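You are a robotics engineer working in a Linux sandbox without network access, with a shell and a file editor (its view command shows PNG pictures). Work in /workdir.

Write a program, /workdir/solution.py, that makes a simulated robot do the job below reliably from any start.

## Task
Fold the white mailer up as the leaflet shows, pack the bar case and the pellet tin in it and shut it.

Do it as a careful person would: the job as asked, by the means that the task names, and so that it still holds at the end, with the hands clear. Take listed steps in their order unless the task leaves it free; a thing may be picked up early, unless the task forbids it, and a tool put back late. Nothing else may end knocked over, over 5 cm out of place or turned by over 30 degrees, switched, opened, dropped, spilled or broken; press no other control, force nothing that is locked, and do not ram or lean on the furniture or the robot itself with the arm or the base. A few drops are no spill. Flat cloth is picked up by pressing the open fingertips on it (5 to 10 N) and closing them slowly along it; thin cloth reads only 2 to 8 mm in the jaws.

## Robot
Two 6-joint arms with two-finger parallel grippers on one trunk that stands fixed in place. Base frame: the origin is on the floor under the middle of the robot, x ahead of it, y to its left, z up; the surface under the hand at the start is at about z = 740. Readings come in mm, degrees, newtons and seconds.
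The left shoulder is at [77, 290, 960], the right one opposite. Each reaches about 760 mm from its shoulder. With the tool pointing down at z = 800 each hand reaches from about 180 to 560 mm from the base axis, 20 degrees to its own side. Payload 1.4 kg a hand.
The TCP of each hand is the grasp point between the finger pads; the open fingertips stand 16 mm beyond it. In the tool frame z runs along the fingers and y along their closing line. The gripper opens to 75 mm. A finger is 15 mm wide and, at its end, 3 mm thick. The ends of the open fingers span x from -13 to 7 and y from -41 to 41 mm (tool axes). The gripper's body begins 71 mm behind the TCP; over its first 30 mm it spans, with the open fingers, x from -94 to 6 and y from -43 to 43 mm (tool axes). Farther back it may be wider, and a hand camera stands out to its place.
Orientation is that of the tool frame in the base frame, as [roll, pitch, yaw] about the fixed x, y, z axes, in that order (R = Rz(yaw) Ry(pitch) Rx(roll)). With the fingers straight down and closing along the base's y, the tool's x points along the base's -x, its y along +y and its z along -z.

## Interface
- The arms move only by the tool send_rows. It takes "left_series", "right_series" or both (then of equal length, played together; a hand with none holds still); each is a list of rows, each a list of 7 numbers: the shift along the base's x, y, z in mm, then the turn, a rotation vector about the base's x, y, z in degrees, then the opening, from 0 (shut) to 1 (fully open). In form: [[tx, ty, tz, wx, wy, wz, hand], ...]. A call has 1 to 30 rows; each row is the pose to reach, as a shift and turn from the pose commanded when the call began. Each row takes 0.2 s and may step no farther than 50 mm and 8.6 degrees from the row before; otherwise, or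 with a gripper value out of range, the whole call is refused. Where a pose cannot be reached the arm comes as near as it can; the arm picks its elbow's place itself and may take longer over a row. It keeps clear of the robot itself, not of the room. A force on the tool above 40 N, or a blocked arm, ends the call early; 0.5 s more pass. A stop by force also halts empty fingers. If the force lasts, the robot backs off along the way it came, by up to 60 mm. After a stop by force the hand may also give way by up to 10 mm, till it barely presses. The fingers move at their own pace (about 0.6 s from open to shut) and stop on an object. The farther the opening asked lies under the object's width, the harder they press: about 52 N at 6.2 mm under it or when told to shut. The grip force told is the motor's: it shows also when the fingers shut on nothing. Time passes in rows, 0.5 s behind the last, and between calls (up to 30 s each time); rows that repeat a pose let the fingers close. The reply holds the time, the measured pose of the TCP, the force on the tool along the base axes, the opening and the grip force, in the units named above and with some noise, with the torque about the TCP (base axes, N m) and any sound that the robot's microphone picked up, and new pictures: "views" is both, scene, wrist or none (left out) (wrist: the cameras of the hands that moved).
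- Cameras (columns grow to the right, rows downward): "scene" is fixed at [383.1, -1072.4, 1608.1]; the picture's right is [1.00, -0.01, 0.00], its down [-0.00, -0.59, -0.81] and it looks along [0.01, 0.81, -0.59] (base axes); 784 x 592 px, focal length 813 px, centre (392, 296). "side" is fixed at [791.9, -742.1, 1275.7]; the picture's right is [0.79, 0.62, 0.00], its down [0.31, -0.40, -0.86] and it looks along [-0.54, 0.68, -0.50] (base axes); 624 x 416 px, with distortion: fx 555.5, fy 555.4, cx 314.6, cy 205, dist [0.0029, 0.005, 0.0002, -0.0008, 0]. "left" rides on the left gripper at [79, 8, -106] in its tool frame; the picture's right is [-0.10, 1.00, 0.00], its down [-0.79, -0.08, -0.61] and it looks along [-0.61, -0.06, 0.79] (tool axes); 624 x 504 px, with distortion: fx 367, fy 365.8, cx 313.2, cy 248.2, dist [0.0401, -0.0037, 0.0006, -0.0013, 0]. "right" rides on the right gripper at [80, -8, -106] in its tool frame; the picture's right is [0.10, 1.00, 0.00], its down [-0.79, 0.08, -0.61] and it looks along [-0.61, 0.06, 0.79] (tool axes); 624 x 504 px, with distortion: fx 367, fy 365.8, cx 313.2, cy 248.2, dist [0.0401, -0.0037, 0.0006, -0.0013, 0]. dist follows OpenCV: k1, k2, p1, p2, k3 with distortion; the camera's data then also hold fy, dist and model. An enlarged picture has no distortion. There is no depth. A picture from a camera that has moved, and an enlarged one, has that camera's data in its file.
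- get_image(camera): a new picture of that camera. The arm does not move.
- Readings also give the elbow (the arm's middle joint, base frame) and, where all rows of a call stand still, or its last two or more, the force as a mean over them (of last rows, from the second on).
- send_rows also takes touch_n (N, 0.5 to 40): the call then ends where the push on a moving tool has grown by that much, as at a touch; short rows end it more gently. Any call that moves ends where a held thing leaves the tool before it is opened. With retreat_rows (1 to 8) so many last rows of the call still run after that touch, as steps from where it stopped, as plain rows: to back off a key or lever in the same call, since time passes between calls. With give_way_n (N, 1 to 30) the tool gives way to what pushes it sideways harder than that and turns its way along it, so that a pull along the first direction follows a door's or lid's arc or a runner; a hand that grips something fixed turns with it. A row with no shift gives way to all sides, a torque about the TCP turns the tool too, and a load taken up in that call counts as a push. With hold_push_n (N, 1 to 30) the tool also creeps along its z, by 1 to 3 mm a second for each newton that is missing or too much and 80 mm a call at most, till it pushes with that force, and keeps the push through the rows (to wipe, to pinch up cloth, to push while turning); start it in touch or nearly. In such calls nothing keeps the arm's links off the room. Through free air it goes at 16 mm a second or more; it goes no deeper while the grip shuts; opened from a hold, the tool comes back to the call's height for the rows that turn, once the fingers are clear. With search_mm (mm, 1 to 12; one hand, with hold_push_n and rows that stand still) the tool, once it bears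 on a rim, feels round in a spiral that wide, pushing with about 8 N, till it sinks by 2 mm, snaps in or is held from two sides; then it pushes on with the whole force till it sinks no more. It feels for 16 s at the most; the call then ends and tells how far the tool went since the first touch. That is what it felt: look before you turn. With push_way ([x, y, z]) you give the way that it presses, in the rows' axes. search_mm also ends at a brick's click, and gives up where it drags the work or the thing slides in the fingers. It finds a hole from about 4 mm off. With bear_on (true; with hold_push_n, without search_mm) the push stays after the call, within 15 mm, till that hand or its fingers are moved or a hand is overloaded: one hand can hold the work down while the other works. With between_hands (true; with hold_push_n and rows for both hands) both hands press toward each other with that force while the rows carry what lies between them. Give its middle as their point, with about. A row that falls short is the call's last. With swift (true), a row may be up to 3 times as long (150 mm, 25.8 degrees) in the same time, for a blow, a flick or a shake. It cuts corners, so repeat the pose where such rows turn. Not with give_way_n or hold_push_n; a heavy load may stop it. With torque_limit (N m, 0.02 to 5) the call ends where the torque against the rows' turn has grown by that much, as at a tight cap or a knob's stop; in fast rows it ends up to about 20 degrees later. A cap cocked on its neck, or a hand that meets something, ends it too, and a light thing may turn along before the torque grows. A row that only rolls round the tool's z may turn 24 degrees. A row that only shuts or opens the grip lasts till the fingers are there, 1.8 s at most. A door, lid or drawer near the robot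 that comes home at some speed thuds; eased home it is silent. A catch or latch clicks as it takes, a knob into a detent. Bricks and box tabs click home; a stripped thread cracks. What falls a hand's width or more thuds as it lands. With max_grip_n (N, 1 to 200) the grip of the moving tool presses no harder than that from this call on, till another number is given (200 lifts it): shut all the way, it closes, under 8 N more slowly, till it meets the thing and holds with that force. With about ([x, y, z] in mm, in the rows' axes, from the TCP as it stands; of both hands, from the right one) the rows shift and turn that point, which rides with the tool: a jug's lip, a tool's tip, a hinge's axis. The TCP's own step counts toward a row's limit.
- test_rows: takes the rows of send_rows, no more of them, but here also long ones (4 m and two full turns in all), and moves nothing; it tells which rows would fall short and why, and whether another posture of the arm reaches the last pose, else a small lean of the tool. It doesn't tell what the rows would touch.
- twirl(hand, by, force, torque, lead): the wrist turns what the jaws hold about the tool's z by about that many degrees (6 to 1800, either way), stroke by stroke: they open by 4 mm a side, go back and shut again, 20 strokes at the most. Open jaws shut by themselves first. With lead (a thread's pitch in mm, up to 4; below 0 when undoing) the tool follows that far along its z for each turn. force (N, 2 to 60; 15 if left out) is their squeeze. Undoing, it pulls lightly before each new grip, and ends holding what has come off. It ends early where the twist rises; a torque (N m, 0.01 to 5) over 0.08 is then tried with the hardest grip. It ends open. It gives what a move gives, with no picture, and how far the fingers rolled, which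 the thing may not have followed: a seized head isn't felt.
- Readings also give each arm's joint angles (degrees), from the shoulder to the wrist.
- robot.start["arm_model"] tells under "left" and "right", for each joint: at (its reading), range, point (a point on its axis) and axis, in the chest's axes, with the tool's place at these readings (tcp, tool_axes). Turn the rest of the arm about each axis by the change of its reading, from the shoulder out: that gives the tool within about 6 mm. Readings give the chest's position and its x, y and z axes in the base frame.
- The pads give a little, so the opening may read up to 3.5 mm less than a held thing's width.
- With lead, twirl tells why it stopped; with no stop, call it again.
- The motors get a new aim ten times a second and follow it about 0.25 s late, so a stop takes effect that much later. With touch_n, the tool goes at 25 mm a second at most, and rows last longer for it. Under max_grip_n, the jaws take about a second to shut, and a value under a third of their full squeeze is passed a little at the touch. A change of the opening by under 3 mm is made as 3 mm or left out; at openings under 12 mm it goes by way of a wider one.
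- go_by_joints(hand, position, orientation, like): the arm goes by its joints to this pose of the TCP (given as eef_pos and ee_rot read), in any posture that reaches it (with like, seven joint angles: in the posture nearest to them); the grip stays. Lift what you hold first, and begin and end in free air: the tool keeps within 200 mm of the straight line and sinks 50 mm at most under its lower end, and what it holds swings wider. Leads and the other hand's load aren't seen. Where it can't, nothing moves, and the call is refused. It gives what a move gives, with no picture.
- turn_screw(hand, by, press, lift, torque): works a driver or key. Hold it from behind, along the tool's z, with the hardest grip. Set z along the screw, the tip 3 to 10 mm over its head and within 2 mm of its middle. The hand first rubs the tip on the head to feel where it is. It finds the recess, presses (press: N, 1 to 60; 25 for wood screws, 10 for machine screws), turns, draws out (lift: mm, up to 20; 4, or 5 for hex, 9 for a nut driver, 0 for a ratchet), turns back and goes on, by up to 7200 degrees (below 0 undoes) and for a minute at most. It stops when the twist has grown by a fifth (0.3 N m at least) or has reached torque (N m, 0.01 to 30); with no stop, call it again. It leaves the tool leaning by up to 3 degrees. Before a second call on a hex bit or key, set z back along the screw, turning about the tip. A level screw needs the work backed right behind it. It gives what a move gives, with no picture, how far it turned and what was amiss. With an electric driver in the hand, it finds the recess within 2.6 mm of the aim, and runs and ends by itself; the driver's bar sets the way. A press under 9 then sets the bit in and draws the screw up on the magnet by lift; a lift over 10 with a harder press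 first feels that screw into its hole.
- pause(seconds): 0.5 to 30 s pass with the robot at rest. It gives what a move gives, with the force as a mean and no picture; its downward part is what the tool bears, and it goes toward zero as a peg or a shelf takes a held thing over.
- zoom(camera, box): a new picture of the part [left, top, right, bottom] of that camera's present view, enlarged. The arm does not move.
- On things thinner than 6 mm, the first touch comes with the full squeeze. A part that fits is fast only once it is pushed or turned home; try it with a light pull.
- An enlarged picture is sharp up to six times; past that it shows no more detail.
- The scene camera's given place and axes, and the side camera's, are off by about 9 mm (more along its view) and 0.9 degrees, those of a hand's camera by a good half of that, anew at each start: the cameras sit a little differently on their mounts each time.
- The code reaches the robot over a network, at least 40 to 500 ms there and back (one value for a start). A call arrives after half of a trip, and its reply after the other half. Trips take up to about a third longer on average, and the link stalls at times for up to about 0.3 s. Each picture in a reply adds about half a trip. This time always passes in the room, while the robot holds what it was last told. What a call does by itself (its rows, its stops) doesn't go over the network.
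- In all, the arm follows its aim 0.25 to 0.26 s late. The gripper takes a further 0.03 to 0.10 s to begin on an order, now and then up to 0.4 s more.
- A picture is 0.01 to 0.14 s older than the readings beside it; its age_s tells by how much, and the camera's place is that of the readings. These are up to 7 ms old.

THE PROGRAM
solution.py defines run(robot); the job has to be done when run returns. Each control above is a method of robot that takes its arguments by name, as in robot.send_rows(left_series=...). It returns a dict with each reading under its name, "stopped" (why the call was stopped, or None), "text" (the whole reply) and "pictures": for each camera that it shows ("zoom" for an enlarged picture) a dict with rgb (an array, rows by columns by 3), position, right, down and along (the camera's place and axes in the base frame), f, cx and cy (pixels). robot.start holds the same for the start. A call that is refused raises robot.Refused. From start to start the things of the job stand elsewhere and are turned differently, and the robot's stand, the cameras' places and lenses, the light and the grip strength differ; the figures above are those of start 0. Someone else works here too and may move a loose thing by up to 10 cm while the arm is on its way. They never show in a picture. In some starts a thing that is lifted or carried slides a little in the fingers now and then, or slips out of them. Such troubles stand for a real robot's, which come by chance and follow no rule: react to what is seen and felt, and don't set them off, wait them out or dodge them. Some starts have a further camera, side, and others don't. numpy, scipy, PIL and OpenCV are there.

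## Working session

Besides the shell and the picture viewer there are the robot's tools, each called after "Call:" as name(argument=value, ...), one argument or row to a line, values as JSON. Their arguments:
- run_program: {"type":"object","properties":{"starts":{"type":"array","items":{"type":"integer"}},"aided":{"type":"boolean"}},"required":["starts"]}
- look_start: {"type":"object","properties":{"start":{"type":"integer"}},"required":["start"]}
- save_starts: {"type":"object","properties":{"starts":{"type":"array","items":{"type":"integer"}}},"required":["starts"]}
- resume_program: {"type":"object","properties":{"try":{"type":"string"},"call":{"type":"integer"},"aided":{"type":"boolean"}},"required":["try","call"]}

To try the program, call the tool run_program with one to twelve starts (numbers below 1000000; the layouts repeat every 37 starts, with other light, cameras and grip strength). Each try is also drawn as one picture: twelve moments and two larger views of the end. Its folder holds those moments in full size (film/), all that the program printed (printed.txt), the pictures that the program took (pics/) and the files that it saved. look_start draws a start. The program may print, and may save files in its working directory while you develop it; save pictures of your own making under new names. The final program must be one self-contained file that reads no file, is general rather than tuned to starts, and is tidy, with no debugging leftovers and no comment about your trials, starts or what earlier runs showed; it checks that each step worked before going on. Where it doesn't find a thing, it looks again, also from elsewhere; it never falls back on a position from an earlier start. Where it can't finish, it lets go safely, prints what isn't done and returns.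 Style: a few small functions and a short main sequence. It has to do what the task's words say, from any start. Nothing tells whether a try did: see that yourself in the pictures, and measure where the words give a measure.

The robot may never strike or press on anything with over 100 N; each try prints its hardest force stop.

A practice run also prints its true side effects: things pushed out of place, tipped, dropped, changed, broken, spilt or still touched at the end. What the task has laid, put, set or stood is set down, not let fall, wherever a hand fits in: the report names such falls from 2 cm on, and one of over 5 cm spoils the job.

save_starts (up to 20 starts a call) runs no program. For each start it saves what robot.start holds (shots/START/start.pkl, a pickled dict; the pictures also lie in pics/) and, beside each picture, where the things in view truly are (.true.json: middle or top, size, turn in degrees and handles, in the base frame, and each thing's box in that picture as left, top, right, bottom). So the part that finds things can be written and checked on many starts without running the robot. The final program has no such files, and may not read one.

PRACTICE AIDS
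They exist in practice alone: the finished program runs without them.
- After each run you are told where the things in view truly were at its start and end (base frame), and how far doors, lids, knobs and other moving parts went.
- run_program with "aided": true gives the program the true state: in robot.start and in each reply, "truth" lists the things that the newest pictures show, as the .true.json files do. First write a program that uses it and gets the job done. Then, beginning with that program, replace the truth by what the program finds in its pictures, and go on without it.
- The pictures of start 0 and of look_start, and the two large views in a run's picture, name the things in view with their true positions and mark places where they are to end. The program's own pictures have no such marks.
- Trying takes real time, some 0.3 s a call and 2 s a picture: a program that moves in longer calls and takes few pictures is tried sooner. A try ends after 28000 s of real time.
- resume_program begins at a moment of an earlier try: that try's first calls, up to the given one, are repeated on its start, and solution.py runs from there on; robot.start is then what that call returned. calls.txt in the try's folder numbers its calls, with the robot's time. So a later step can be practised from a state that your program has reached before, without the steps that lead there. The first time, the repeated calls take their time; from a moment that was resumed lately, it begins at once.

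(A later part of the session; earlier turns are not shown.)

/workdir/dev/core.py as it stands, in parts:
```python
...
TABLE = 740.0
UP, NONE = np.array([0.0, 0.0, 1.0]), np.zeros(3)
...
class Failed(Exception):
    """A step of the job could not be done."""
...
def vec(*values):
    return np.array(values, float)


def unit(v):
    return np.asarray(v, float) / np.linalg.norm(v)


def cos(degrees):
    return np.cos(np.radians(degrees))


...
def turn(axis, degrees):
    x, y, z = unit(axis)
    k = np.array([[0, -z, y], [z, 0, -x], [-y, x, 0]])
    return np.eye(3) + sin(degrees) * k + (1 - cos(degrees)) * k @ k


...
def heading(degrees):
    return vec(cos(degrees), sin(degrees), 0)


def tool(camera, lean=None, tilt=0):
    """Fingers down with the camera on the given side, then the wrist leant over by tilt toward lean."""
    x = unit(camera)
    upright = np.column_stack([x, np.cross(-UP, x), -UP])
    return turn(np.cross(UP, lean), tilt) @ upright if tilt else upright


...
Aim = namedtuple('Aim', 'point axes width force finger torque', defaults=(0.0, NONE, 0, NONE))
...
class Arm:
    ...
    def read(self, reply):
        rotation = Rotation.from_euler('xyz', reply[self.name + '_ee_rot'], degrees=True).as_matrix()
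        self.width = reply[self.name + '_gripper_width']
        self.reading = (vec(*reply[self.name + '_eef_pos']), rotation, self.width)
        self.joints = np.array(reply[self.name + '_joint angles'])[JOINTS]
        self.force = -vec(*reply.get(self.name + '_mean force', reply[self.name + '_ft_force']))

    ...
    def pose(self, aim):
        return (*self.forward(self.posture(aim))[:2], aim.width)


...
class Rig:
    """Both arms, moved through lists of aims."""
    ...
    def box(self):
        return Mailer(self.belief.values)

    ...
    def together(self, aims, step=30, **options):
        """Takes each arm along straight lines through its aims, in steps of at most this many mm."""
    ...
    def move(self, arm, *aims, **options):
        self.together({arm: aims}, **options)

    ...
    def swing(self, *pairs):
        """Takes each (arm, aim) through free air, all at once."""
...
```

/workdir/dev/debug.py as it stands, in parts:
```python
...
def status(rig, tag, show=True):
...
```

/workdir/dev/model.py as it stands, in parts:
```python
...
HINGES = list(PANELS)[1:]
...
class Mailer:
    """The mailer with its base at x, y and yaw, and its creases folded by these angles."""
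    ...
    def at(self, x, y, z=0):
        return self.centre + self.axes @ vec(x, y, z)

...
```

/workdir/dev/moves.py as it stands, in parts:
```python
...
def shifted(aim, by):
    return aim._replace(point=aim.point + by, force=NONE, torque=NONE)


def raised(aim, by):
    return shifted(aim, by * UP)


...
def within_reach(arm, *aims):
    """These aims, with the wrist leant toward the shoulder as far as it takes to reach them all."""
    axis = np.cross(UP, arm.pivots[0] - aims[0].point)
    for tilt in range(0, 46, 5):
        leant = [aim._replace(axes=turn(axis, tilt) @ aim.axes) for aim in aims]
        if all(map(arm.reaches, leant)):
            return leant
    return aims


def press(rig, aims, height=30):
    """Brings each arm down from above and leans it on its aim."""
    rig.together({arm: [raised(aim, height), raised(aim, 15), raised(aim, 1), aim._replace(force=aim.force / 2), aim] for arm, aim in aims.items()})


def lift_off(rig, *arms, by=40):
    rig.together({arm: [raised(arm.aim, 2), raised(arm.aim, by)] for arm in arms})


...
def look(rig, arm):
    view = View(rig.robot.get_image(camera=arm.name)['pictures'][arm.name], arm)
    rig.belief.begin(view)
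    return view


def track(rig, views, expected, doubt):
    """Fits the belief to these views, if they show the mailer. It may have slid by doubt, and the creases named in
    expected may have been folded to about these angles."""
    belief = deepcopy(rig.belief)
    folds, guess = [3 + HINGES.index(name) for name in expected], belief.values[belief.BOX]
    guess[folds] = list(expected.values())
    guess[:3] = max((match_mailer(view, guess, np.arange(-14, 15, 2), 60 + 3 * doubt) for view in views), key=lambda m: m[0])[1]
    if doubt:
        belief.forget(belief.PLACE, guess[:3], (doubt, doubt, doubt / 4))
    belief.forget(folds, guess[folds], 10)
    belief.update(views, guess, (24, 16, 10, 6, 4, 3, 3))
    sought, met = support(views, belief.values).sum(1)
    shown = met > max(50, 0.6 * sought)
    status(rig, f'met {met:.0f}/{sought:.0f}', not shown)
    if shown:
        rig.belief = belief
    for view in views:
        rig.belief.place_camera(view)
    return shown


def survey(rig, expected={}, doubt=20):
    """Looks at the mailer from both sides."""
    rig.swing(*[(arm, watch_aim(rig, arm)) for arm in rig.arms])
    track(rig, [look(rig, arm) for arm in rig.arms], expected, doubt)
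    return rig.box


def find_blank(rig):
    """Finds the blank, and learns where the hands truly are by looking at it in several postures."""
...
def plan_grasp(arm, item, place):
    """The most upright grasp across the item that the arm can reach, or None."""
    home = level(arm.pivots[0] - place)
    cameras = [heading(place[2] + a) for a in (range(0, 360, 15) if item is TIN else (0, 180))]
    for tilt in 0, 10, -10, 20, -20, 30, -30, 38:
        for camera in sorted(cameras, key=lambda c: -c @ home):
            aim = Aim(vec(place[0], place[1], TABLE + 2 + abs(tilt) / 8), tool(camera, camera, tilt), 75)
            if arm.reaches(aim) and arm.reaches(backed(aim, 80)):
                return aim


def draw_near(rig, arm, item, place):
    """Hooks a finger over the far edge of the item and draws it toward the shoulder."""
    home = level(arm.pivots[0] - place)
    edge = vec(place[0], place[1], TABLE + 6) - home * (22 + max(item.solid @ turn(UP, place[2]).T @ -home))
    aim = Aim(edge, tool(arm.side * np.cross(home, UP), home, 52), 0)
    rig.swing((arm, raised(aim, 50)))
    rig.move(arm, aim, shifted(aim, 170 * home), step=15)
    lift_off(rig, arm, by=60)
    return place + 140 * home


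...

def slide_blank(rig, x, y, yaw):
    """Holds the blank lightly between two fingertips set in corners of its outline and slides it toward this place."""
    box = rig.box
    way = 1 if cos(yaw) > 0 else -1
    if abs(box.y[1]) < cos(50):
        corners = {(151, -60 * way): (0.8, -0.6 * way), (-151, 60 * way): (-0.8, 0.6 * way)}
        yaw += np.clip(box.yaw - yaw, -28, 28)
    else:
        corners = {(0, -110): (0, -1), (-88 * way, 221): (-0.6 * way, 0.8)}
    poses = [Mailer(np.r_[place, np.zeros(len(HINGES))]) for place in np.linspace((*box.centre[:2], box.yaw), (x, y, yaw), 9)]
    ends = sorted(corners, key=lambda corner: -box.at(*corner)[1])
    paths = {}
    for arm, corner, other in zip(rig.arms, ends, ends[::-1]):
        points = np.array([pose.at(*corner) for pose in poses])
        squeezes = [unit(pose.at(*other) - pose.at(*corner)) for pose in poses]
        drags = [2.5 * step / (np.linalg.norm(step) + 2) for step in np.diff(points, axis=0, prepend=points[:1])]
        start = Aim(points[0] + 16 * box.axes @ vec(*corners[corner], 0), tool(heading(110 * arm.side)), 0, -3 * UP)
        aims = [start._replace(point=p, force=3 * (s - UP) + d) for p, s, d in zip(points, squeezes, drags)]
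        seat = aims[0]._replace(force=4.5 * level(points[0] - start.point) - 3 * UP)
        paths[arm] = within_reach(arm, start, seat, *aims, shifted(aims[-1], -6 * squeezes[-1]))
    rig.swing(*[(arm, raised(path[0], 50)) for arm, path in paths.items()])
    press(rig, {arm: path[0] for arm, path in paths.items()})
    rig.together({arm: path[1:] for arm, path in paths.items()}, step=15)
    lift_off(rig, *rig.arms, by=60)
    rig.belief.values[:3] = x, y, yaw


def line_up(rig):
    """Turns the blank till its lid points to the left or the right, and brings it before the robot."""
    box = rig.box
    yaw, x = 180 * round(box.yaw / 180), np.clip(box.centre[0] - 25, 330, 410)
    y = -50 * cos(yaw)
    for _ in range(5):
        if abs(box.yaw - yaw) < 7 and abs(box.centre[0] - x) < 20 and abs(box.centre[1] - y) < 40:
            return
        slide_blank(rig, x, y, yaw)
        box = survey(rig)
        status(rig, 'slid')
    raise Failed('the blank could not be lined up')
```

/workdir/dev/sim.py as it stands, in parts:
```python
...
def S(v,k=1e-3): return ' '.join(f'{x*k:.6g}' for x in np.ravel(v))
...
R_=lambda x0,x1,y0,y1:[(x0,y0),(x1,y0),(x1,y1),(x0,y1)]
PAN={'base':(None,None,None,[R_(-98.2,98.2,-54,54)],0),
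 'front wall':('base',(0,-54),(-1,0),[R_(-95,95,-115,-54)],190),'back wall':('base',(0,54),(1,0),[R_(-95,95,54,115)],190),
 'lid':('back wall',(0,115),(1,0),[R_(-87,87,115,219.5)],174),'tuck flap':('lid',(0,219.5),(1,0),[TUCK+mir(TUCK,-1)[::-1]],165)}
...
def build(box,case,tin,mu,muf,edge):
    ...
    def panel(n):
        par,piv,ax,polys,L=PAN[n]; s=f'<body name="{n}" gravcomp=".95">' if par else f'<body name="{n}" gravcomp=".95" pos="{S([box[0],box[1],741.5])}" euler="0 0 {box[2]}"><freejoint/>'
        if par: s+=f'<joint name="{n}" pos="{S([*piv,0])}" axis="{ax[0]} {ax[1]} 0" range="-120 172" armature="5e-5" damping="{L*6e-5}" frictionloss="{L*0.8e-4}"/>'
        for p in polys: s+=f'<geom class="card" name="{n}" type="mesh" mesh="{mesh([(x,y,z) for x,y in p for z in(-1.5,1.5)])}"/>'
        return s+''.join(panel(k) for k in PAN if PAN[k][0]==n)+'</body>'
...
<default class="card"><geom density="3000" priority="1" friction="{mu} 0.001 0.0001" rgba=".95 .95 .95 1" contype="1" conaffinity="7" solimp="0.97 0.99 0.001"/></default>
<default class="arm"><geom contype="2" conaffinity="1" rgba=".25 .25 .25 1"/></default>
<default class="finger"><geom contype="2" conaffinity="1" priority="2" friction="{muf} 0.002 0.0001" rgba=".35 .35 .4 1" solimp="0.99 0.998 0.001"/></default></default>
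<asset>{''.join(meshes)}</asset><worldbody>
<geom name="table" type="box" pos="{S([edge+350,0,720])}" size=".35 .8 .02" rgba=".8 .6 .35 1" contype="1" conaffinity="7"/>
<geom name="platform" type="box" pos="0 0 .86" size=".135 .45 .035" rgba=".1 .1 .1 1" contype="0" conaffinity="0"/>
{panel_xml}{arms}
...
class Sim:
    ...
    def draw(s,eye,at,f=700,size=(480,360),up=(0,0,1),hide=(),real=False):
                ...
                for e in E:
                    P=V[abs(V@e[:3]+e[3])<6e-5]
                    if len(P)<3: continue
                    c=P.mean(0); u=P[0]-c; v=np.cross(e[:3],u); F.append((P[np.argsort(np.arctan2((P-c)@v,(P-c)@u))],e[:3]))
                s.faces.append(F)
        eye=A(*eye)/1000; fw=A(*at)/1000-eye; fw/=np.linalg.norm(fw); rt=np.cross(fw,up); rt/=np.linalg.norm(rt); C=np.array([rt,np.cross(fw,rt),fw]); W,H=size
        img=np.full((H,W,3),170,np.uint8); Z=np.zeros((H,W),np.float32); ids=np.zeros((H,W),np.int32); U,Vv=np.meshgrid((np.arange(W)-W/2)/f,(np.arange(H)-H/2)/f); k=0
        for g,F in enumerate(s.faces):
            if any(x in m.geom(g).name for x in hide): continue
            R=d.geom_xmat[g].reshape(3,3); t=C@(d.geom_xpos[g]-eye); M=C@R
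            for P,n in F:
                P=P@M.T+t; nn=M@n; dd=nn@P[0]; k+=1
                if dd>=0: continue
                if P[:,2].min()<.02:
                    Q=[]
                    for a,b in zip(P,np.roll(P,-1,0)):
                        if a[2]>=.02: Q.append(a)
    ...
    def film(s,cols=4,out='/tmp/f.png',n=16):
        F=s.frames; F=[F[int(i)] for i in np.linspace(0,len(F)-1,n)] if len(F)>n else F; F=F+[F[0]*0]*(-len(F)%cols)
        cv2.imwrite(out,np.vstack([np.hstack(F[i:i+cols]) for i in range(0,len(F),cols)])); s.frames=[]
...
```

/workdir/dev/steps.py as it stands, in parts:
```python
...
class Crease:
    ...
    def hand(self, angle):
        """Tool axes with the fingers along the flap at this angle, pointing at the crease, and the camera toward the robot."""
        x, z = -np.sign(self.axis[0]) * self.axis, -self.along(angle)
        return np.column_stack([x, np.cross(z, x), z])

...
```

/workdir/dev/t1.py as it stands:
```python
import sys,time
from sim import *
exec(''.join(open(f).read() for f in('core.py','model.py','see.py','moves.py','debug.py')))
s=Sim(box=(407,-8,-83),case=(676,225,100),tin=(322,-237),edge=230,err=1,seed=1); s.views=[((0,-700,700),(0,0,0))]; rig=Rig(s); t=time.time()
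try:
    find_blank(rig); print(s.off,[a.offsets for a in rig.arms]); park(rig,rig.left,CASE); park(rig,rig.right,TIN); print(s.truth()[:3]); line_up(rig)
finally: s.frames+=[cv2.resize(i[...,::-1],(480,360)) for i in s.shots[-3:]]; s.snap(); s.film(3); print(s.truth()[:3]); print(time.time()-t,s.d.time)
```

View /tmp/f.png

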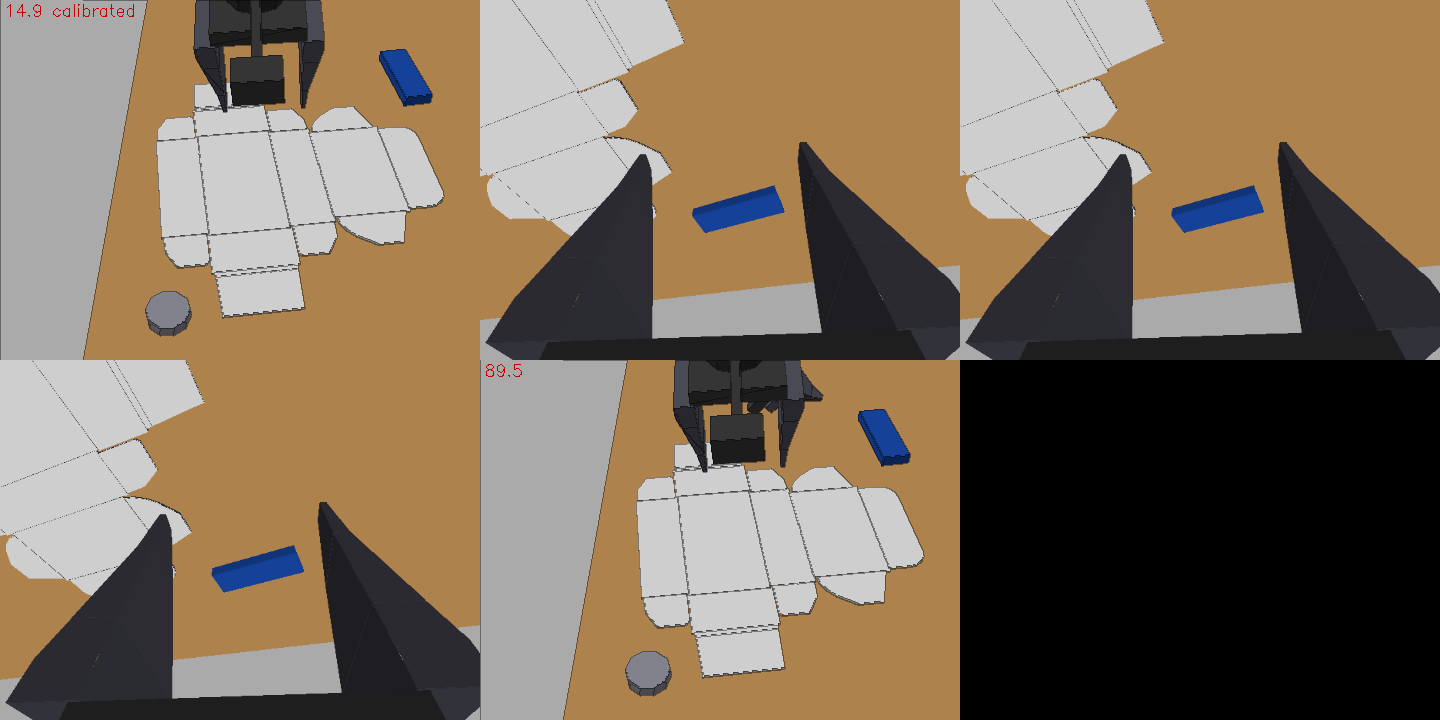

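```bash
cd /workdir/dev; python3 - <<'E'
s=open('moves.py').read()
s=s.replace("TABLE + 6) - home * (22 + max","TABLE + 3) - home * (20 + max").replace("tool(arm.side * np.cross(home, UP), home, 52)","tool(home, home, 44)")
s=s.replace("rig.move(arm, aim, shifted(aim, 170 * home), step=15)","rig.move(arm, aim, aim._replace(point=edge + 150 * home, force=2 * home - 2 * UP), step=15)").replace("place + 140 * home","place + 130 * home")
s=s.replace("0, 10, -10, 20, -20, 30, -30, 38:","0, 10, -10, 20, -20, 30, -30:")
open('moves.py','w').write(s)
E
sed -i "s/print(s.off,\[a.offsets for a in rig.arms\]); //; s/print(s.truth()\[:3\])/print([_f([*x['centre'],x['yaw']]) for x in s.truth()[:3]])/g" t1.py; python3 t1.py
```

```text
calibrated: box 407,-7,277 | true 407,-8,-83
bar case [555. 238.  83.] [556.01874597 237.60885414  82.8       ]: box 407,-7,277 | true 407,-8,-83 | L -222,177,81 F 0,7,2 w75
pellet tin [ 320. -237.    0.] [ 320. -236.    0.]: box 407,-7,277 | true 407,-8,-83 | R 218,-118,81 F -1,1,1 w75
['407,-8,742,-83', '379,484,748,120', '379,-482,748,-43']
slid: box 379,-74,328 | true 379,-75,-32
slid: box 386,-76,335 | true 386,-77,-25
slid: box 391,-73,339 | true 391,-74,-21
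slid: box 397,-69,342 | true 397,-71,-19
slid: box 401,-67,344 | true 402,-68,-17
['402,-68,742,-17', '379,484,748,120', '379,-482,748,-43']
27.09174108505249 165.65400000006287Traceback (most recent call last):
  File "/workdir/dev/t1.py", line 6, in <module>
    find_blank(rig); park(rig,rig.left,CASE); park(rig,rig.right,TIN); print([_f([*x['centre'],x['yaw']]) for x in s.truth()[:3]]); line_up(rig)
                                                                                                                                    ~~~~~~~^^^^^
  File "<string>", line 749, in line_up
Failed: the blank could not be lined up
```

```bash
cd /workdir/dev; python3 - <<'E'
s=open('sim.py').read()
s=s.replace("[R_(-95,95,-115,-54)],190)","[[(-95,-54),(-95,-115),(-11,-115),(-7.8,-107.2),(-7.8,-54)],[(95,-54),(95,-115),(11,-115),(7.8,-107.2),(7.8,-54)],[(-7.8,-54),(-7.8,-107.2),(0,-104),(0,-54)],[(7.8,-54),(7.8,-107.2),(0,-104),(0,-54)]],190)")
s=s.replace('''for p in polys: s+=f'<geom class="card" name="{n}" type''','''for i,p in enumerate(polys): s+=f'<geom class="card" name="{n}{i or ""}" type''')
open('sim.py','w').write(s)
s=open('moves.py').read()
s=s.replace("corners = {(0, -110): (0, -1), (-88 * way, 221): (-0.6 * way, 0.8)}","way = 1 if yaw > box.yaw else -1\n        corners = {(0, -111): (0, -1), (87 * way, 222): (0.7 * way, 0.7)}")
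open('moves.py','w').write(s)
E
python3 t1.py
```

```text
calibrated: box 406,-7,277 | true 407,-8,-83
bar case [552. 238.  83.] [552.05444559 236.89161333  82.8       ]: box 406,-7,277 | true 407,-8,-83 | L -227,175,81 F 3,6,2 w75
pellet tin [ 320. -237.    0.] [ 320. -236.    0.]: box 406,-7,277 | true 407,-8,-83 | R 218,-118,81 F -1,1,1 w75
['407,-8,741,-83', '381,479,748,120', '379,-482,748,-43']
slid: box 380,-73,329 | true 380,-74,-31
slid: box 356,-69,355 | true 357,-70,-5
slid: box 359,-65,356 | true 360,-66,-4
slid: box 363,-61,358 | true 363,-62,-2
['363,-62,742,-2', '381,479,748,120', '379,-482,748,-43']
26.7018563747406 151.31999999999442
```

```bash
cd /workdir/dev; python3 - <<'E'
s=open('moves.py').read()
s=s.replace('''    rig.together({arm: path[1:] for arm, path in paths.items()}, step=15)
''','''    rig.together({arm: path[1:3] for arm, path in paths.items()}, step=15)
    status(rig, 'seated')
    rig.together({arm: path[3:-1] for arm, path in paths.items()}, step=15)
    rig.belief.values[:3] = x, y, yaw
    status(rig, 'moved')
    rig.together({arm: path[-1:] for arm, path in paths.items()}, step=15)
''').replace('''by=60)
    rig.belief.values[:3] = x, y, yaw
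''','''by=60)
''')
open('moves.py','w').write(s)
E
cat > t2.py <<'E'
import sys,time
from sim import *
exec(''.join(open(f).read() for f in('core.py','model.py','see.py','moves.py','debug.py')))
s=Sim(box=(407,-8,-83),case=(380,480,100),tin=(380,-480),edge=230,err=0,seed=1); s.views=[((0,-700,700),(0,0,0))]; rig=Rig(s); t=time.time()
try:
    find_blank(rig); line_up(rig)
finally: s.film(3); print(time.time()-t,s.d.time)
E
python3 t2.py
```

```text
calibrated: box 406,-7,277 | true 407,-8,-83
seated: box 406,-7,277 | true 411,-6,-82 | L -153,60,-1 F 1,-6,-3 w0 | R 147,-54,-1 F -5,4,-3 w0
moved: box 381,-50,332 | true 380,-74,-31 | L -134,45,0 F -1,-1,-2 w0 | R 142,-46,2 F 4,6,-4 w0
slid: box 379,-73,329 | true 380,-74,-31
seated: box 379,-73,329 | true 382,-68,-30 | L 87,225,0 F -9,-5,-3 w0 | R 1,-105,0 F 1,6,-4 w0
moved: box 381,-50,360 | true 357,-70,-5 | L 84,199,1 F -5,4,-3 w0 | R 23,-84,3 F 5,1,-2 w0
slid: box 357,-70,355 | true 357,-71,-5
seated: box 357,-70,355 | true 356,-68,-4 | L 85,222,-1 F -6,-2,-3 w0 | R -0,-107,0 F 4,6,-4 w0
moved: box 381,-50,360 | true 360,-66,-4 | L 83,201,-1 F -4,5,-3 w0 | R 17,-90,2 F 4,4,-3 w0
slid: box 360,-66,356 | true 360,-66,-4
seated: box 360,-66,356 | true 360,-63,-3 | L 85,222,-1 F -6,-2,-3 w0 | R -0,-107,-0 F 4,6,-4 w0
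moved: box 381,-50,360 | true 363,-62,-2 | L 78,203,-1 F -3,4,-3 w0 | R 15,-91,2 F 4,4,-3 w0
slid: box 363,-62,358 | true 363,-63,-2
19.040408849716187 66.97200000002532
```

```bash
cd /workdir/dev; python3 - <<'E'
s=open('moves.py').read()
s=s.replace('''    """These aims, with the wrist leant toward the shoulder as far as it takes to reach them all."""''','''    """These aims, with the wrist leant toward the shoulder, or from it, as far as it takes to reach them all."""''')
s=s.replace("for tilt in range(0, 46, 5):","for tilt in sorted(range(-20, 46, 5), key=abs):")
s=s.replace("-28, 28)","-38, 38)").replace("< cos(50):","< cos(52):")
i=s.index("        start = Aim(points[0] + 16"); j=s.index("        paths[arm] = within")
s=s[:i]+'''        aims = [Aim(p, tool(arm.side * np.cross(s, UP)), 0, 3 * s + d - 3.5 * UP) for p, s, d in zip(points, squeezes, drags)]
        out = box.axes @ vec(*corners[corner], 0)
        start, seat = aims[0]._replace(point=points[0] + 16 * out, force=-3.5 * UP), aims[0]._replace(force=-4.5 * out - 3.5 * UP)
'''+s[j:]
open('moves.py','w').write(s)
E
python3 t2.py; sed -i 's/(407,-8,-83)/(457,-141,-122)/' t2.py; python3 t2.py;  sed -i 's/(457,-141,-122)/(295,-10,-87)/; s/edge=230/edge=150/' t2.py; python3 t2.py
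```

```text
calibrated: box 406,-7,277 | true 407,-8,-83
seated: box 406,-7,277 | true 410,-6,-81 | L -152,61,-1 F 1,-7,-3 w0 | R 149,-53,-1 F -4,4,-3 w0
moved: box 381,-50,322 | true 384,-52,-36 | L -149,57,-1 F -2,-4,-2 w0 | R 153,-54,1 F 2,7,-4 w0
slid: box 383,-51,324 | true 384,-52,-36
seated: box 383,-51,324 | true 387,-48,-35 | L 88,225,1 F -8,-6,-4 w0 | R 5,-104,1 F 1,6,-3 w0
moved: box 381,-50,360 | true 356,-60,-5 | L 84,204,2 F -6,3,-4 w0 | R 23,-92,2 F 5,0,-2 w0
slid: box 355,-59,355 | true 356,-60,-5
seated: box 355,-59,355 | true 354,-59,-4 | L 85,222,-1 F -7,-2,-3 w0 | R 1,-107,-1 F 4,5,-3 w0
moved: box 381,-50,360 | true 377,-54,0 | L 85,216,-1 F 1,-1,-3 w0 | R 19,-97,2 F 3,3,-3 w0
slid: box 376,-54,360 | true 377,-54,-0
15.329928159713745 65.9940000000276
calibrated: box 455,-143,238 | true 457,-141,-122
seated: box 455,-143,238 | true 456,-142,-122 | L -148,-59,-1 F 3,10,-3 w0 | R 150,61,-1 F -1,-6,-3 w0
moved: box 410,50,218 | true 408,55,-142 | L -151,-61,-1 F 4,-5,-4 w0 | R 150,58,-1 F -5,-3,-3 w0
slid: box 408,53,217 | true 408,55,-142
seated: box 408,53,217 | true 411,52,-143 | L -5,-104,0 F -1,6,-3 w0 | R -89,225,2 F 9,-6,-4 w0
moved: box 410,50,180 | true 383,62,-174 | L -22,-92,2 F -5,1,-2 w0 | R -84,202,3 F 6,3,-4 w0
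slid: box 383,61,186 | true 383,62,-174
seated: box 383,61,186 | true 381,60,-175 | L -0,-108,-1 F -4,5,-3 w0 | R -85,221,-1 F 9,-2,-4 w0
moved: box 410,50,180 | true 408,56,180 | L -18,-97,2 F -4,3,-3 w0 | R -86,216,-1 F 5,1,-3 w0
slid: box 407,55,180 | true 408,56,180
17.369392156600952 66.99600000002526
calibrated: box 295,-10,273 | true 295,-10,-87
seated: box 295,-10,273 | true 298,-5,-86 | L -154,63,-2 F 2,-6,-2 w0 | R 154,-57,-1 F -7,3,-4 w0 ('right platform', (13, 18.6, 'right camera', 'platform'))
moved: box 330,-50,322 | true 314,-69,-44 | L -142,53,-1 F -2,-2,1 w0 | R 142,-51,2 F 4,6,-5 w0 ('right platform', (25, 21.8, 'right camera', 'platform')) ('left platform', (17, 25.2, 'left camera', 'platform'))
slid: box 314,-69,316 | true 314,-69,-44 ('left platform', (10, 27.2, 'left camera', 'platform'))
seated: box 314,-69,316 | true 307,-70,-42 | L 83,217,-0 F -7,-4,-5 w0 | R 11,-84,4 F -1,1,-2 w0 ('right platform', (21, 38.0, 'right camera', 'platform'))
moved: box 330,-50,360 | true 278,-48,-11 | L 82,206,1 F -5,3,-3 w0 | R 28,-90,2 F 4,1,-1 w0
slid: box 278,-48,349 | true 277,-48,-11
seated: box 278,-48,349 | true 277,-46,-10 | L 84,223,-2 F -6,-3,-3 w0 | R 4,-107,0 F 2,6,-4 w0 ('right platform', (16, 55.0, 'right camera', 'platform'))
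moved: box 330,-50,360 | true 286,-48,-9 | L 79,207,-2 F 5,0,-3 w0 | R 23,-91,2 F 4,0,-2 w0 ('right platform', (23, 58.0, 'right camera', 'platform'))
slid: box 287,-48,351 | true 286,-48,-9
seated: box 287,-48,351 | true 286,-47,-8 | L 84,223,-2 F -5,-3,-3 w0 | R 3,-107,0 F 3,6,-3 w0
moved: box 330,-50,360 | true 300,-50,-5 | L 77,212,-2 F 6,-1,-3 w0 | R 22,-92,2 F 4,0,-2 w0
slid: box 300,-50,355 | true 299,-50,-5
seated: box 300,-50,355 | true 298,-48,-4 | L 84,222,-2 F -5,-3,-3 w0 | R 2,-107,-0 F 3,5,-3 w0
moved: box 330,-50,360 | true 313,-52,-2 | L 80,215,-2 F 6,-2,-3 w0 | R 18,-93,2 F 5,0,-3 w0
slid: box 313,-52,358 | true 313,-52,-2
21.82075810432434 98.33999999995221Traceback (most recent call last):
  File "/workdir/dev/t2.py", line 6, in <module>
    find_blank(rig); line_up(rig)
                     ~~~~~~~^^^^^
  File "<string>", line 754, in line_up
Failed: the blank could not be lined up
```

```bash
cd /workdir/dev; python3 - <<'E'
s=open('moves.py').read()
i=s.index("def slide_blank"); j=s.index("def line_up")
s=s[:i]+'''def slide_blank(rig, x, y, yaw):
    """Sets two fingertips on the table in corners of the blank's outline and slides it toward this place."""
    box = rig.box
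    way = 1 if yaw > box.yaw else -1
    if abs(box.y[1]) < cos(52):
        corners, yaw = [(154, -63 * way), (-154, 63 * way)], yaw - 38 * way
    else:
        corners = [(0, -114), (92 * way, 222)]
    corners.sort(key=lambda corner: -box.at(*corner)[1])
    poses = [Mailer(np.r_[place, np.zeros(len(HINGES))]) for place in np.linspace((*box.centre[:2], box.yaw), (x, y, yaw), 9)]
    paths = {}
    for arm, corner, other in zip(rig.arms, corners, corners[::-1]):
        points = np.array([pose.at(*corner) for pose in poses])
        inward = [unit(pose.at(*other) - pose.at(*corner)) for pose in poses]
        drags = [3.5 * step / (np.linalg.norm(step) + 1) for step in np.diff(points, axis=0, prepend=points[:1])]
        aims = [Aim(p, tool(arm.side * np.cross(i, UP)), 0, 2 * i + d - 4.5 * UP) for p, i, d in zip(points, inward, drags)]
        paths[arm] = within_reach(arm, aims[0]._replace(force=-4.5 * UP), *aims[1:])
    rig.swing(*[(arm, raised(path[0], 50)) for arm, path in paths.items()])
    press(rig, {arm: path[0] for arm, path in paths.items()})
    status(rig, 'seated')
    rig.together({arm: path[1:] for arm, path in paths.items()}, step=15)
    rig.belief.values[:3] = x, y, yaw
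    status(rig, 'moved')
    lift_off(rig, *rig.arms, by=60)


'''+s[j:]
open('moves.py','w').write(s)
E
cat > t2.py <<'E'
import sys,time
from sim import *
exec(''.join(open(f).read() for f in('core.py','model.py','see.py','moves.py','debug.py')))
for b,e in ((407,-8,-83),230),((457,-141,-122),280),((295,-10,-87),150),((377,-52,52),200):
  s=Sim(box=b,case=(380,480,100),tin=(380,-480),edge=e,err=1,seed=b[0]); rig=Rig(s)
  try: find_blank(rig); line_up(rig)
  except Failed as x: print(x)
E
python3 t2.py | grep -v seated
```

```text
calibrated: box 406,-7,277 | true 407,-8,-83
moved: box 381,-50,322 | true 423,-20,-54 | L -142,54,2 F -4,-3,-4 w0 | R 151,-52,-2 F 4,6,-4 w0
slid: box 422,-19,307 | true 423,-20,-54
moved: box 381,-50,322 | true 415,-28,-50 | L -142,55,2 F -4,-3,-4 w0 | R 145,-57,-2 F -3,-7,-4 w0
slid: box 415,-27,310 | true 415,-28,-50
moved: box 381,-50,360 | true 392,-56,1 | L 94,216,3 F -7,1,-5 w0 | R 15,-113,-1 F 6,1,-4 w0
slid: box 381,-54,360 | true 382,-55,-0
calibrated: box 455,-144,238 | true 457,-141,-122
moved: box 410,50,218 | true 409,58,-143 | L -153,-67,-1 F 2,-6,-5 w0 | R 150,54,-1 F -3,-2,-3 w0
slid: box 409,55,217 | true 409,58,-143
moved: box 410,50,180 | true 421,55,179 | L -18,-111,-0 F -6,3,-4 w0 | R -94,219,2 F 7,2,-5 w0
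slid: box 412,52,180 | true 412,54,-180
calibrated: box 294,-10,273 | true 295,-10,-87
moved: box 330,-50,322 | true 319,-25,-66 | L -139,53,2 F -3,-2,-2 w0 | R 145,-52,2 F 5,6,-7 w0 ('right platform', (20, 19.8, 'right camera', 'platform')) ('left platform', (19, 23.8, 'left camera', 'platform'))
met 109/712: box 330,-50,322 | true 319,-25,-66 ('left platform', (13, 24.4, 'left camera', 'platform'))
slid: box 330,-50,322 | true 319,-25,-66
moved: box 330,-50,360 | true 319,-24,-56 | L 91,210,3 F -7,3,-6 w0 | R 22,-100,2 F 6,-0,-4 w0
met 158/724: box 330,-50,360 | true 319,-24,-56
slid: box 330,-50,360 | true 319,-24,-56
calibrated: box 376,-54,52 | true 377,-52,52
the left hand cannot reach [145.  12. 790.]
```

```bash
cd /workdir/dev; python3 - <<'E'
s=open('moves.py').read()
i=s.index("def slide_blank"); j=s.index("def line_up")
s=s[:i]+'''def slide_blank(rig, x, y, yaw):
    """Sets two fingertips on the table in corners of the blank's outline and slides it toward this place."""
    box = rig.box
    way = 1 if yaw > box.yaw else -1
    if abs(yaw - box.yaw) > 48:
        corners, yaw = [((151, -61 * way), (0.8, -0.6 * way)), ((-151, 61 * way), (-0.8, 0.6 * way))], yaw - 36 * way
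    else:
        way = way if box.at(88 * way, 220)[0] > 280 else -way
        corners = [((0, -108), (0, -1.3)), ((88 * way, 219), (0.7 * way, 0.7))]
    corners.sort(key=lambda corner: -box.at(*corner[0])[1])
    poses = [Mailer(np.r_[place, np.zeros(len(HINGES))]) for place in np.linspace((*box.centre[:2], box.yaw), (x, y, yaw), 9)]
    paths = {}
    for arm, (corner, out), (other, _) in zip(rig.arms, corners, corners[::-1]):
        points = np.array([box.at(*np.add(corner, 14 * vec(*out)))] + [pose.at(*corner) for pose in poses])
        inward = [unit(pose.at(*other) - pose.at(*corner)) for pose in poses[:1] + poses]
        drags = [4.5 * step / (np.linalg.norm(step) + 1) for step in np.diff(points, axis=0, prepend=points[:1])]
        aims = [Aim(p, tool(arm.side * np.cross(i, UP)), 0, d - 6 * UP + 2 * i * (n > 1)) for n, (p, i, d) in enumerate(zip(points, inward, drags))]
        paths[arm] = within_reach(arm, *aims)
    rig.swing(*[(arm, raised(path[0], 50)) for arm, path in paths.items()])
    press(rig, {arm: path[0] for arm, path in paths.items()})
    rig.together({arm: path[1:2] for arm, path in paths.items()}, step=15)
    status(rig, 'seated')
    rig.together({arm: path[2:] for arm, path in paths.items()}, step=15)
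    rig.belief.values[:3] = x, y, yaw
    status(rig, 'moved')
    lift_off(rig, *rig.arms, by=60)


'''+s[j:]
s=s.replace('''def track(rig, views, expected, doubt):''','''def track(rig, views, expected, doubt, turns=14):''').replace("np.arange(-14, 15, 2), 60 + 3 * doubt","np.arange(-turns, turns + 1, 2), 60 + 3 * doubt")
s=s.replace('''    track(rig, [look(rig, arm) for arm in rig.arms], expected, doubt)
''','''    views = [look(rig, arm) for arm in rig.arms]
    if not (track(rig, views, expected, doubt) or track(rig, views, expected, 40, 90)):
        raise Failed('the mailer was lost from sight')
''')
open('moves.py','w').write(s)
s=open('sim.py').read()
s=s.replace('''contype="1" conaffinity="7"/>
<geom name="platform"''','''contype="1" conaffinity="0" friction=".5"/>
<geom name="table2" type="box" pos="{S([edge+350,0,720])}" size=".35 .8 .02" rgba=".8 .6 .35 1" contype="0" conaffinity="2" priority="3" friction="1" solimp="0.99 0.998 0.001" solref="0.004 1"/>
<geom name="platform"''')
s=s.replace('<default class="arm"><geom contype="2" conaffinity="1"','<default class="arm"><geom contype="2" conaffinity="0"').replace('<default class="finger"><geom contype="2" conaffinity="1"','<default class="finger"><geom contype="2" conaffinity="0"')
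s=s.replace("if any(x in m.geom(g).name for x in hide): continue","if any(x in m.geom(g).name for x in (*hide,'table2')): continue")
open('sim.py','w').write(s)
E
python3 t2.py
```

```text
calibrated: box 406,-7,277 | true 407,-8,-83
seated: box 406,-7,277 | true 407,-8,-83 | L -158,67,-1 F 3,-9,-6 w0 | R 158,-68,-1 F -6,6,-7 w0
moved: box 381,-50,324 | true 387,-54,-34 | L -145,57,-1 F -3,-5,-4 w0 | R 158,-55,-2 F 3,8,-6 w0
slid: box 380,-51,324 | true 381,-52,-36
seated: box 380,-51,324 | true 381,-52,-36 | L 94,223,1 F -11,-6,-6 w0 | R -2,-128,-1 F -1,11,-9 w0
moved: box 381,-50,360 | true 358,-44,-7 | L 93,213,2 F -9,2,-5 w0 | R -14,-113,-1 F 9,2,-7 w0
slid: box 358,-42,355 | true 358,-43,-6
seated: box 358,-42,355 | true 358,-43,-6 | L 95,224,-1 F -10,-3,-6 w0 | R -1,-114,-1 F 2,7,-6 w0
moved: box 381,-50,360 | true 379,-41,0 | L 93,223,-1 F 6,-4,-6 w0 | R -1,-101,-2 F 8,-0,-6 w0
slid: box 377,-44,361 | true 377,-45,1
calibrated: box 455,-144,238 | true 457,-141,-122
seated: box 455,-144,238 | true 457,-141,-122 | L -161,-72,-2 F 6,13,-7 w0 | R 158,67,-1 F -3,-8,-6 w0
moved: box 410,50,216 | true 410,55,-144 | L -152,-62,-1 F 2,-7,-6 w0 | R 149,60,-1 F -3,-5,-5 w0
slid: box 410,53,215 | true 410,55,-145
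seated: box 410,53,215 | true 410,55,-145 | L 2,-128,-1 F -0,11,-9 w0 | R -94,223,2 F 12,-6,-6 w0
moved: box 410,50,180 | true 390,47,-173 | L 17,-113,-2 F -10,3,-7 w0 | R -93,213,2 F 9,3,-5 w0
slid: box 395,45,184 | true 394,47,-176
calibrated: box 294,-10,273 | true 295,-10,-87
seated: box 294,-10,273 | true 295,-10,-87 | L -158,66,-2 F 3,-7,-5 w0 | R 157,-65,-0 F -7,5,-7 w0 ('right platform', (14, 18.8, 'right camera', 'platform'))
moved: box 330,-50,324 | true 301,-75,-45 | L -146,47,-1 F -1,-2,-2 w0 | R 152,-47,2 F 4,6,-8 w0 ('right platform', (19, 21.2, 'right camera', 'platform')) ('left platform', (10, 25.0, 'left camera', 'platform'))
slid: box 301,-75,315 | true 301,-75,-45 ('left platform', (10, 25.8, 'left camera', 'platform'))
seated: box 301,-75,315 | true 301,-75,-45 | L 92,226,-1 F -13,-6,-6 w0 | R 2,-129,-1 F -4,11,-14 w0 ('right platform', (9, 36.6, 'right camera', 'platform'))
moved: box 330,-50,360 | true 306,-59,-7 | L 91,208,0 F -8,4,-5 w0 | R 37,-89,3 F 5,1,-4 w0 ('right platform', (11, 39.4, 'right camera', 'platform'))
slid: box 304,-59,354 | true 304,-59,-6
seated: box 304,-59,354 | true 304,-59,-6 | L 94,223,-2 F -9,-3,-5 w0 | R -0,-110,-1 F 1,7,-6 w0
moved: box 330,-50,360 | true 331,-50,1 | L 93,213,-2 F -4,4,-5 w0 | R 5,-108,1 F 8,4,-8 w0
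slid: box 329,-49,362 | true 330,-48,2
calibrated: box 376,-54,52 | true 377,-52,52
seated: box 376,-54,52 | true 377,-52,52 | L 154,66,-3 F -3,-8,-6 w0 | R -155,-63,-1 F 7,2,-6 w0
moved: box 351,-50,36 | true 358,-52,33 | L 154,48,-2 F 0,-9,-5 w0 | R -149,-61,-1 F -3,7,-4 w0
slid: box 352,-53,34 | true 352,-51,34
seated: box 352,-53,34 | true 352,-51,34 | L 97,229,-2 F -6,-7,-6 w0 | R 1,-117,-1 F -5,8,-5 w0
moved: box 351,-50,0 | true 322,-47,15 | L 85,213,-3 F 9,-4,-5 w0 | R 1,-103,-1 F -7,-0,-5 w0
slid: box 321,-48,15 | true 321,-47,15
seated: box 321,-48,15 | true 321,-47,15 | L 92,221,-2 F -7,-2,-4 w0 | R 0,-111,-1 F 2,6,-6 w0
moved: box 351,-50,0 | true 324,-50,13 | L 85,214,-3 F 8,-4,-5 w0 | R -0,-107,-1 F -2,-1,-5 w0
slid: box 324,-51,13 | true 324,-50,13
seated: box 324,-51,13 | true 324,-50,13 | L 92,221,-2 F -7,-2,-4 w0 | R 0,-111,-1 F 2,6,-6 w0
moved: box 351,-50,0 | true 325,-51,13 | L 84,214,-3 F 8,-4,-5 w0 | R -1,-109,-1 F -1,0,-5 w0
slid: box 325,-52,12 | true 325,-50,13
seated: box 325,-52,12 | true 325,-50,13 | L 92,221,-2 F -7,-2,-4 w0 | R 0,-111,-1 F 2,6,-6 w0
moved: box 351,-50,0 | true 326,-51,12 | L 83,214,-3 F 8,-3,-5 w0 | R -1,-109,-1 F -0,1,-6 w0
slid: box 326,-52,12 | true 326,-50,12
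the blank could not be lined up
```

```bash
cd /workdir/dev; python3 - <<'E'
s=open('moves.py').read()
i=s.index("def slide_blank")
s=s[:i]+'''def skate(rig, arm, points, axes, width=0):
    """Aims that take the fingertips along the table through these points."""
    steps = np.diff(points, axis=0, prepend=points[:1])
    return within_reach(arm, *[Aim(p, axes, width, 3 * s / (np.linalg.norm(s) + 1) - 3.5 * UP) for p, s in zip(points, steps)])


def turn_blank(rig, angle, shift):
    """One hand pins the blank down and the other pushes a side flap round. The pin is set so that it also shifts."""
    box, way = rig.box, np.sign(angle)
    far = 1 if (box.axes @ turn(UP, angle))[0, 0] > 0 else -1
    pusher, holder = rig.arms[::-int(way)]
    pole = np.linalg.lstsq(np.eye(3) - turn(UP, angle), shift, rcond=1e-3)[0]
    pole = box.centre + pole * min(1, 50 / np.linalg.norm(pole))
    arc = [pole + turn(UP, a) @ (box.at(172 * far, -55 * way * far) - pole) for a in np.linspace(0, angle, 9)]
    path = skate(rig, pusher, [box.at(175 * far, -72 * way * far)] + arc, tool(heading(180 - 20 * pusher.side)))
    pin, = within_reach(holder, Aim(pole + 3 * UP, tool(heading(180), vec(0, holder.side, 0), 35), 0, -8 * UP))
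    rig.swing((pusher, raised(path[0], 50)), (holder, raised(pin, 50)))
    press(rig, {pusher: path[0], holder: pin})
    rig.move(pusher, *path[1:], step=15)
    rig.belief.values[:3] = *(pole + turn(UP, angle) @ (box.centre - pole))[:2], box.yaw + angle
    status(rig, 'turned')
    lift_off(rig, pusher, holder, by=60)


def shove_blank(rig, by):
    """Pushes the blank to the left or the right with both fingertips of one hand."""
    box, arm = rig.box, rig.left if by < 0 else rig.right
    out = box.y * np.sign(box.y[1] * arm.side)
    edge = box.centre + out * (279 if out @ box.y > 0 else 119)
    path = skate(rig, arm, [edge + 18 * out, edge, edge - abs(by) * out], tool(out), 70)
    rig.swing((arm, raised(path[0], 50)))
    press(rig, {arm: path[0]})
    rig.move(arm, *path[1:], step=15)
    rig.belief.values[:2] -= abs(by) * out[:2]
    lift_off(rig, arm, by=60)


def line_up(rig):
    """Turns the blank till its lid points to the left or the right, and brings it before the robot."""
    box = rig.box
    yaw = 180 * round(box.yaw / 180)
    place = vec(np.clip(box.centre[0] - 40, 330, 400), -40 * cos(yaw), TABLE)
    for _ in range(6):
        if abs(box.yaw - yaw) > 7:
            turn_blank(rig, yaw - box.yaw, place - box.centre)
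        elif abs(box.centre[1] - place[1]) > 60:
            shove_blank(rig, place[1] - box.centre[1])
        else:
            return
        box = survey(rig)
        status(rig, 'slid')
    raise Failed('the blank could not be lined up')
'''
s=s.replace("def skate(rig, arm,","def skate(arm,").replace("skate(rig, pusher","skate(pusher").replace("skate(rig, arm","skate(arm")
open('moves.py','w').write(s)
E
cat > t2.py <<'E'
import sys,time
from sim import *
exec(''.join(open(f).read() for f in('core.py','model.py','see.py','moves.py','debug.py')))
for b,e in (((407,-8,-83),230),((457,-141,-122),280),((295,-10,-87),150),((377,-52,52),200),((391,-150,-172),200),((458,61,-119),280),((466,47,158),280),((326,132,-59),160))[int(sys.argv[1])::2]:
  s=Sim(box=b,case=(380,480,100),tin=(380,-480),edge=e,err=1,seed=b[0]); rig=Rig(s)
  try: find_blank(rig); line_up(rig)
  except Failed as x: print(x)
E
export OMP_NUM_THREADS=1 OPENBLAS_NUM_THREADS=1; python3 t2.py 0 > /tmp/o0 & python3 t2.py 1 > /tmp/o1; wait; cat /tmp/o0 /tmp/o1
```

```text
calibrated: box 406,-7,277 | true 407,-8,-83
turned: box 366,-40,360 | true 408,-5,-77 | L 44,0,2 F -1,-2,-10 w0 | R 164,-86,-1 F 11,11,-5 w0
met 161/744: box 366,-40,360 | true 398,8,-66 ('hands', (14, 26.2, 'left finger-1 2', 'right finger1 2'))
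slid: box 397,9,294 | true 398,8,-66
turned: box 368,-37,360 | true 400,8,-63 | L 55,6,2 F -1,-1,-9 w0 | R 174,-58,-1 F 13,9,-3 w0
met 173/742: box 368,-37,360 | true 400,8,-63 ('hands', (8, 40.4, 'left finger-1 2', 'right finger1 2'))
slid: box 399,9,297 | true 400,8,-63
turned: box 370,-35,360 | true 395,-3,-25 | L 65,9,3 F -1,-3,-10 w0 | R 153,-88,-1 F 10,11,-7 w0
slid: box 398,9,349 | true 399,8,-12 ('hands', (2, 54.8, 'left finger-1 2', 'right finger1 2'))
turned: box 392,1,360 | true 399,8,-11 | L 42,-22,2 F -1,1,-9 w0 | R 165,-76,0 F 11,10,-6 w0
slid: box 400,11,351 | true 401,10,-9 ('hands', (-7, 67.4, 'left finger-1 2', 'right finger1 2'))
turned: box 395,5,360 | true 401,10,-9 | L 44,-21,2 F -2,-0,-9 w0 | R 166,-76,-0 F 11,10,-6 w0
slid: box 401,13,352 | true 402,11,-8 ('hands', (-8, 80.0, 'left finger-1 2', 'right finger1 2'))
turned: box 397,7,360 | true 402,11,-8 | L 44,-21,2 F -2,-0,-9 w0 | R 166,-76,-0 F 12,11,-6 w0
slid: box 401,13,353 | true 402,12,-7 ('hands', (-9, 92.6, 'left finger-1 2', 'right finger1 2'))
the blank could not be lined up
calibrated: box 294,-10,273 | true 295,-10,-87
turned: box 330,-40,360 | true 300,-13,-78 | L 3,40,2 F -2,-3,-10 w0 | R 174,-73,-1 F 17,13,-3 w0 ('right platform', (-4, 18.2, 'right camera', 'platform'))
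the right hand cannot reach [502. -95. 800.]
calibrated: box 389,-151,188 | true 391,-150,-172
turned: box 387,-144,180 | true 391,-150,-172 | L -165,-81,1 F -13,14,-10 w0 | R -50,-4,3 F 2,-1,-9 w0
slid: box 390,-152,186 | true 392,-151,-174 ('hands', (17, 24.6, 'left finger-1 1', 'right finger1 2'))
slid: box 388,-101,185 | true 390,-101,-175
slid: box 373,61,185 | true 375,61,-175
calibrated: box 465,48,158 | true 466,47,158
turned: box 446,46,180 | true 466,49,161 | L -19,41,2 F 2,1,-9 w0 | R -171,49,5 F -12,-9,-4 w0 ('hands', (8, 22.4, 'left rail', 'right rail'))
slid: box 465,50,161 | true 466,49,161 ('hands', (2, 25.0, 'left finger-1 2', 'right finger1 2'))
turned: box 448,48,180 | true 467,53,163 | L -17,43,2 F 2,0,-9 w0 | R -171,49,5 F -13,-9,-4 w0 ('hands', (8, 35.2, 'left rail', 'right rail'))
slid: box 465,54,164 | true 467,53,163 ('hands', (0, 37.6, 'left finger-1 2', 'right finger1 2'))
turned: box 451,51,180 | true 467,56,166 | L -18,43,2 F 2,0,-9 w0 | R -170,49,5 F -15,-10,-4 w0 ('hands', (7, 47.8, 'left rail', 'right rail'))
slid: box 465,57,166 | true 467,56,166 ('hands', (-2, 50.2, 'left finger-1 2', 'right finger1 2'))
turned: box 454,54,180 | true 467,58,168 | L -18,44,2 F 2,-0,-9 w0 | R -169,81,2 F -13,-13,-8 w0 ('hands', (29, 60.6, 'left rail', 'right rail'))
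slid: box 464,64,174 | true 466,63,174 ('hands', (-2, 62.8, 'left finger-1 2', 'right finger1 2'))
calibrated: box 455,-144,238 | true 457,-141,-122
turned: box 441,-98,180 | true 457,-141,-122 | L -45,-138,-2 F -31,22,-31 w0 | R -49,13,3 F 2,-1,-9 w0
met 2/681: box 441,-98,180 | true 842,-529,89 ('hands', (24, 26.2, 'left finger-1 2', 'right finger1 2'))
met 4/435: box 441,-98,180 | true 842,-529,89
the mailer was lost from sight
calibrated: box 376,-54,52 | true 377,-52,52
turned: box 336,-40,0 | true 360,-57,21 | L 157,91,-2 F 10,-13,-6 w0 | R 42,25,3 F -2,3,-11 w0
slid: box 352,-64,4 | true 353,-63,4 ('hands', (4, 26.0, 'left finger-1 1', 'right finger1 2'))
calibrated: box 457,60,241 | true 458,61,-119
turned: box 409,43,180 | true 462,53,-125 | L -174,-46,4 F -10,6,-4 w0 | R -18,-42,3 F 2,-2,-9 w0 ('hands', (13, 24.0, 'left rail', 'right rail'))
met 101/705: box 409,43,180 | true 462,53,-125 ('hands', (-5, 26.6, 'left finger-1 2', 'right finger1 2'))
slid: box 461,52,235 | true 462,53,-125
turned: box 416,43,180 | true 445,30,-161 | L -163,-90,0 F -12,12,-6 w0 | R -24,-36,2 F 2,-3,-10 w0 ('hands', (28, 38.4, 'left rail', 'right rail'))
slid: box 438,14,188 | true 439,15,-172 ('hands', (-8, 40.8, 'left finger-1 2', 'right finger1 2'))
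turned: box 433,18,180 | true 439,15,-172 | L -168,-80,1 F -12,10,-6 w0 | R -31,-36,2 F 2,0,-9 w0 ('hands', (26, 51.0, 'left rail', 'right rail'))
slid: box 439,12,186 | true 440,13,-174 ('hands', (-12, 53.4, 'left finger-1 2', 'right finger1 2'))
calibrated: box 325,134,301 | true 326,132,-59
turned: box 326,85,360 | true 339,112,-22 | L 58,35,3 F -2,-4,-11 w0 | R 152,-87,-2 F 13,13,-7 w0
slid: box 345,117,349 | true 346,115,-11 ('hands', (21, 26.4, 'left finger-1 2', 'right finger1 2'))
turned: box 344,108,360 | true 346,115,-11 | L 51,3,3 F -2,-1,-9 w0 | R 159,-86,-1 F 9,12,-9 w0
slid: box 347,118,352 | true 348,116,-8 ('hands', (8, 39.0, 'left finger-1 2', 'right finger1 2'))
turned: box 346,112,360 | true 348,116,-8 | L 51,1,3 F -2,-1,-9 w0 | R 161,-87,-1 F 11,13,-9 w0
slid: box 347,120,354 | true 348,118,-7 ('hands', (7, 51.6, 'left finger-1 2', 'right finger1 2'))
slid: box 333,-21,354 | true 333,-22,-7
```

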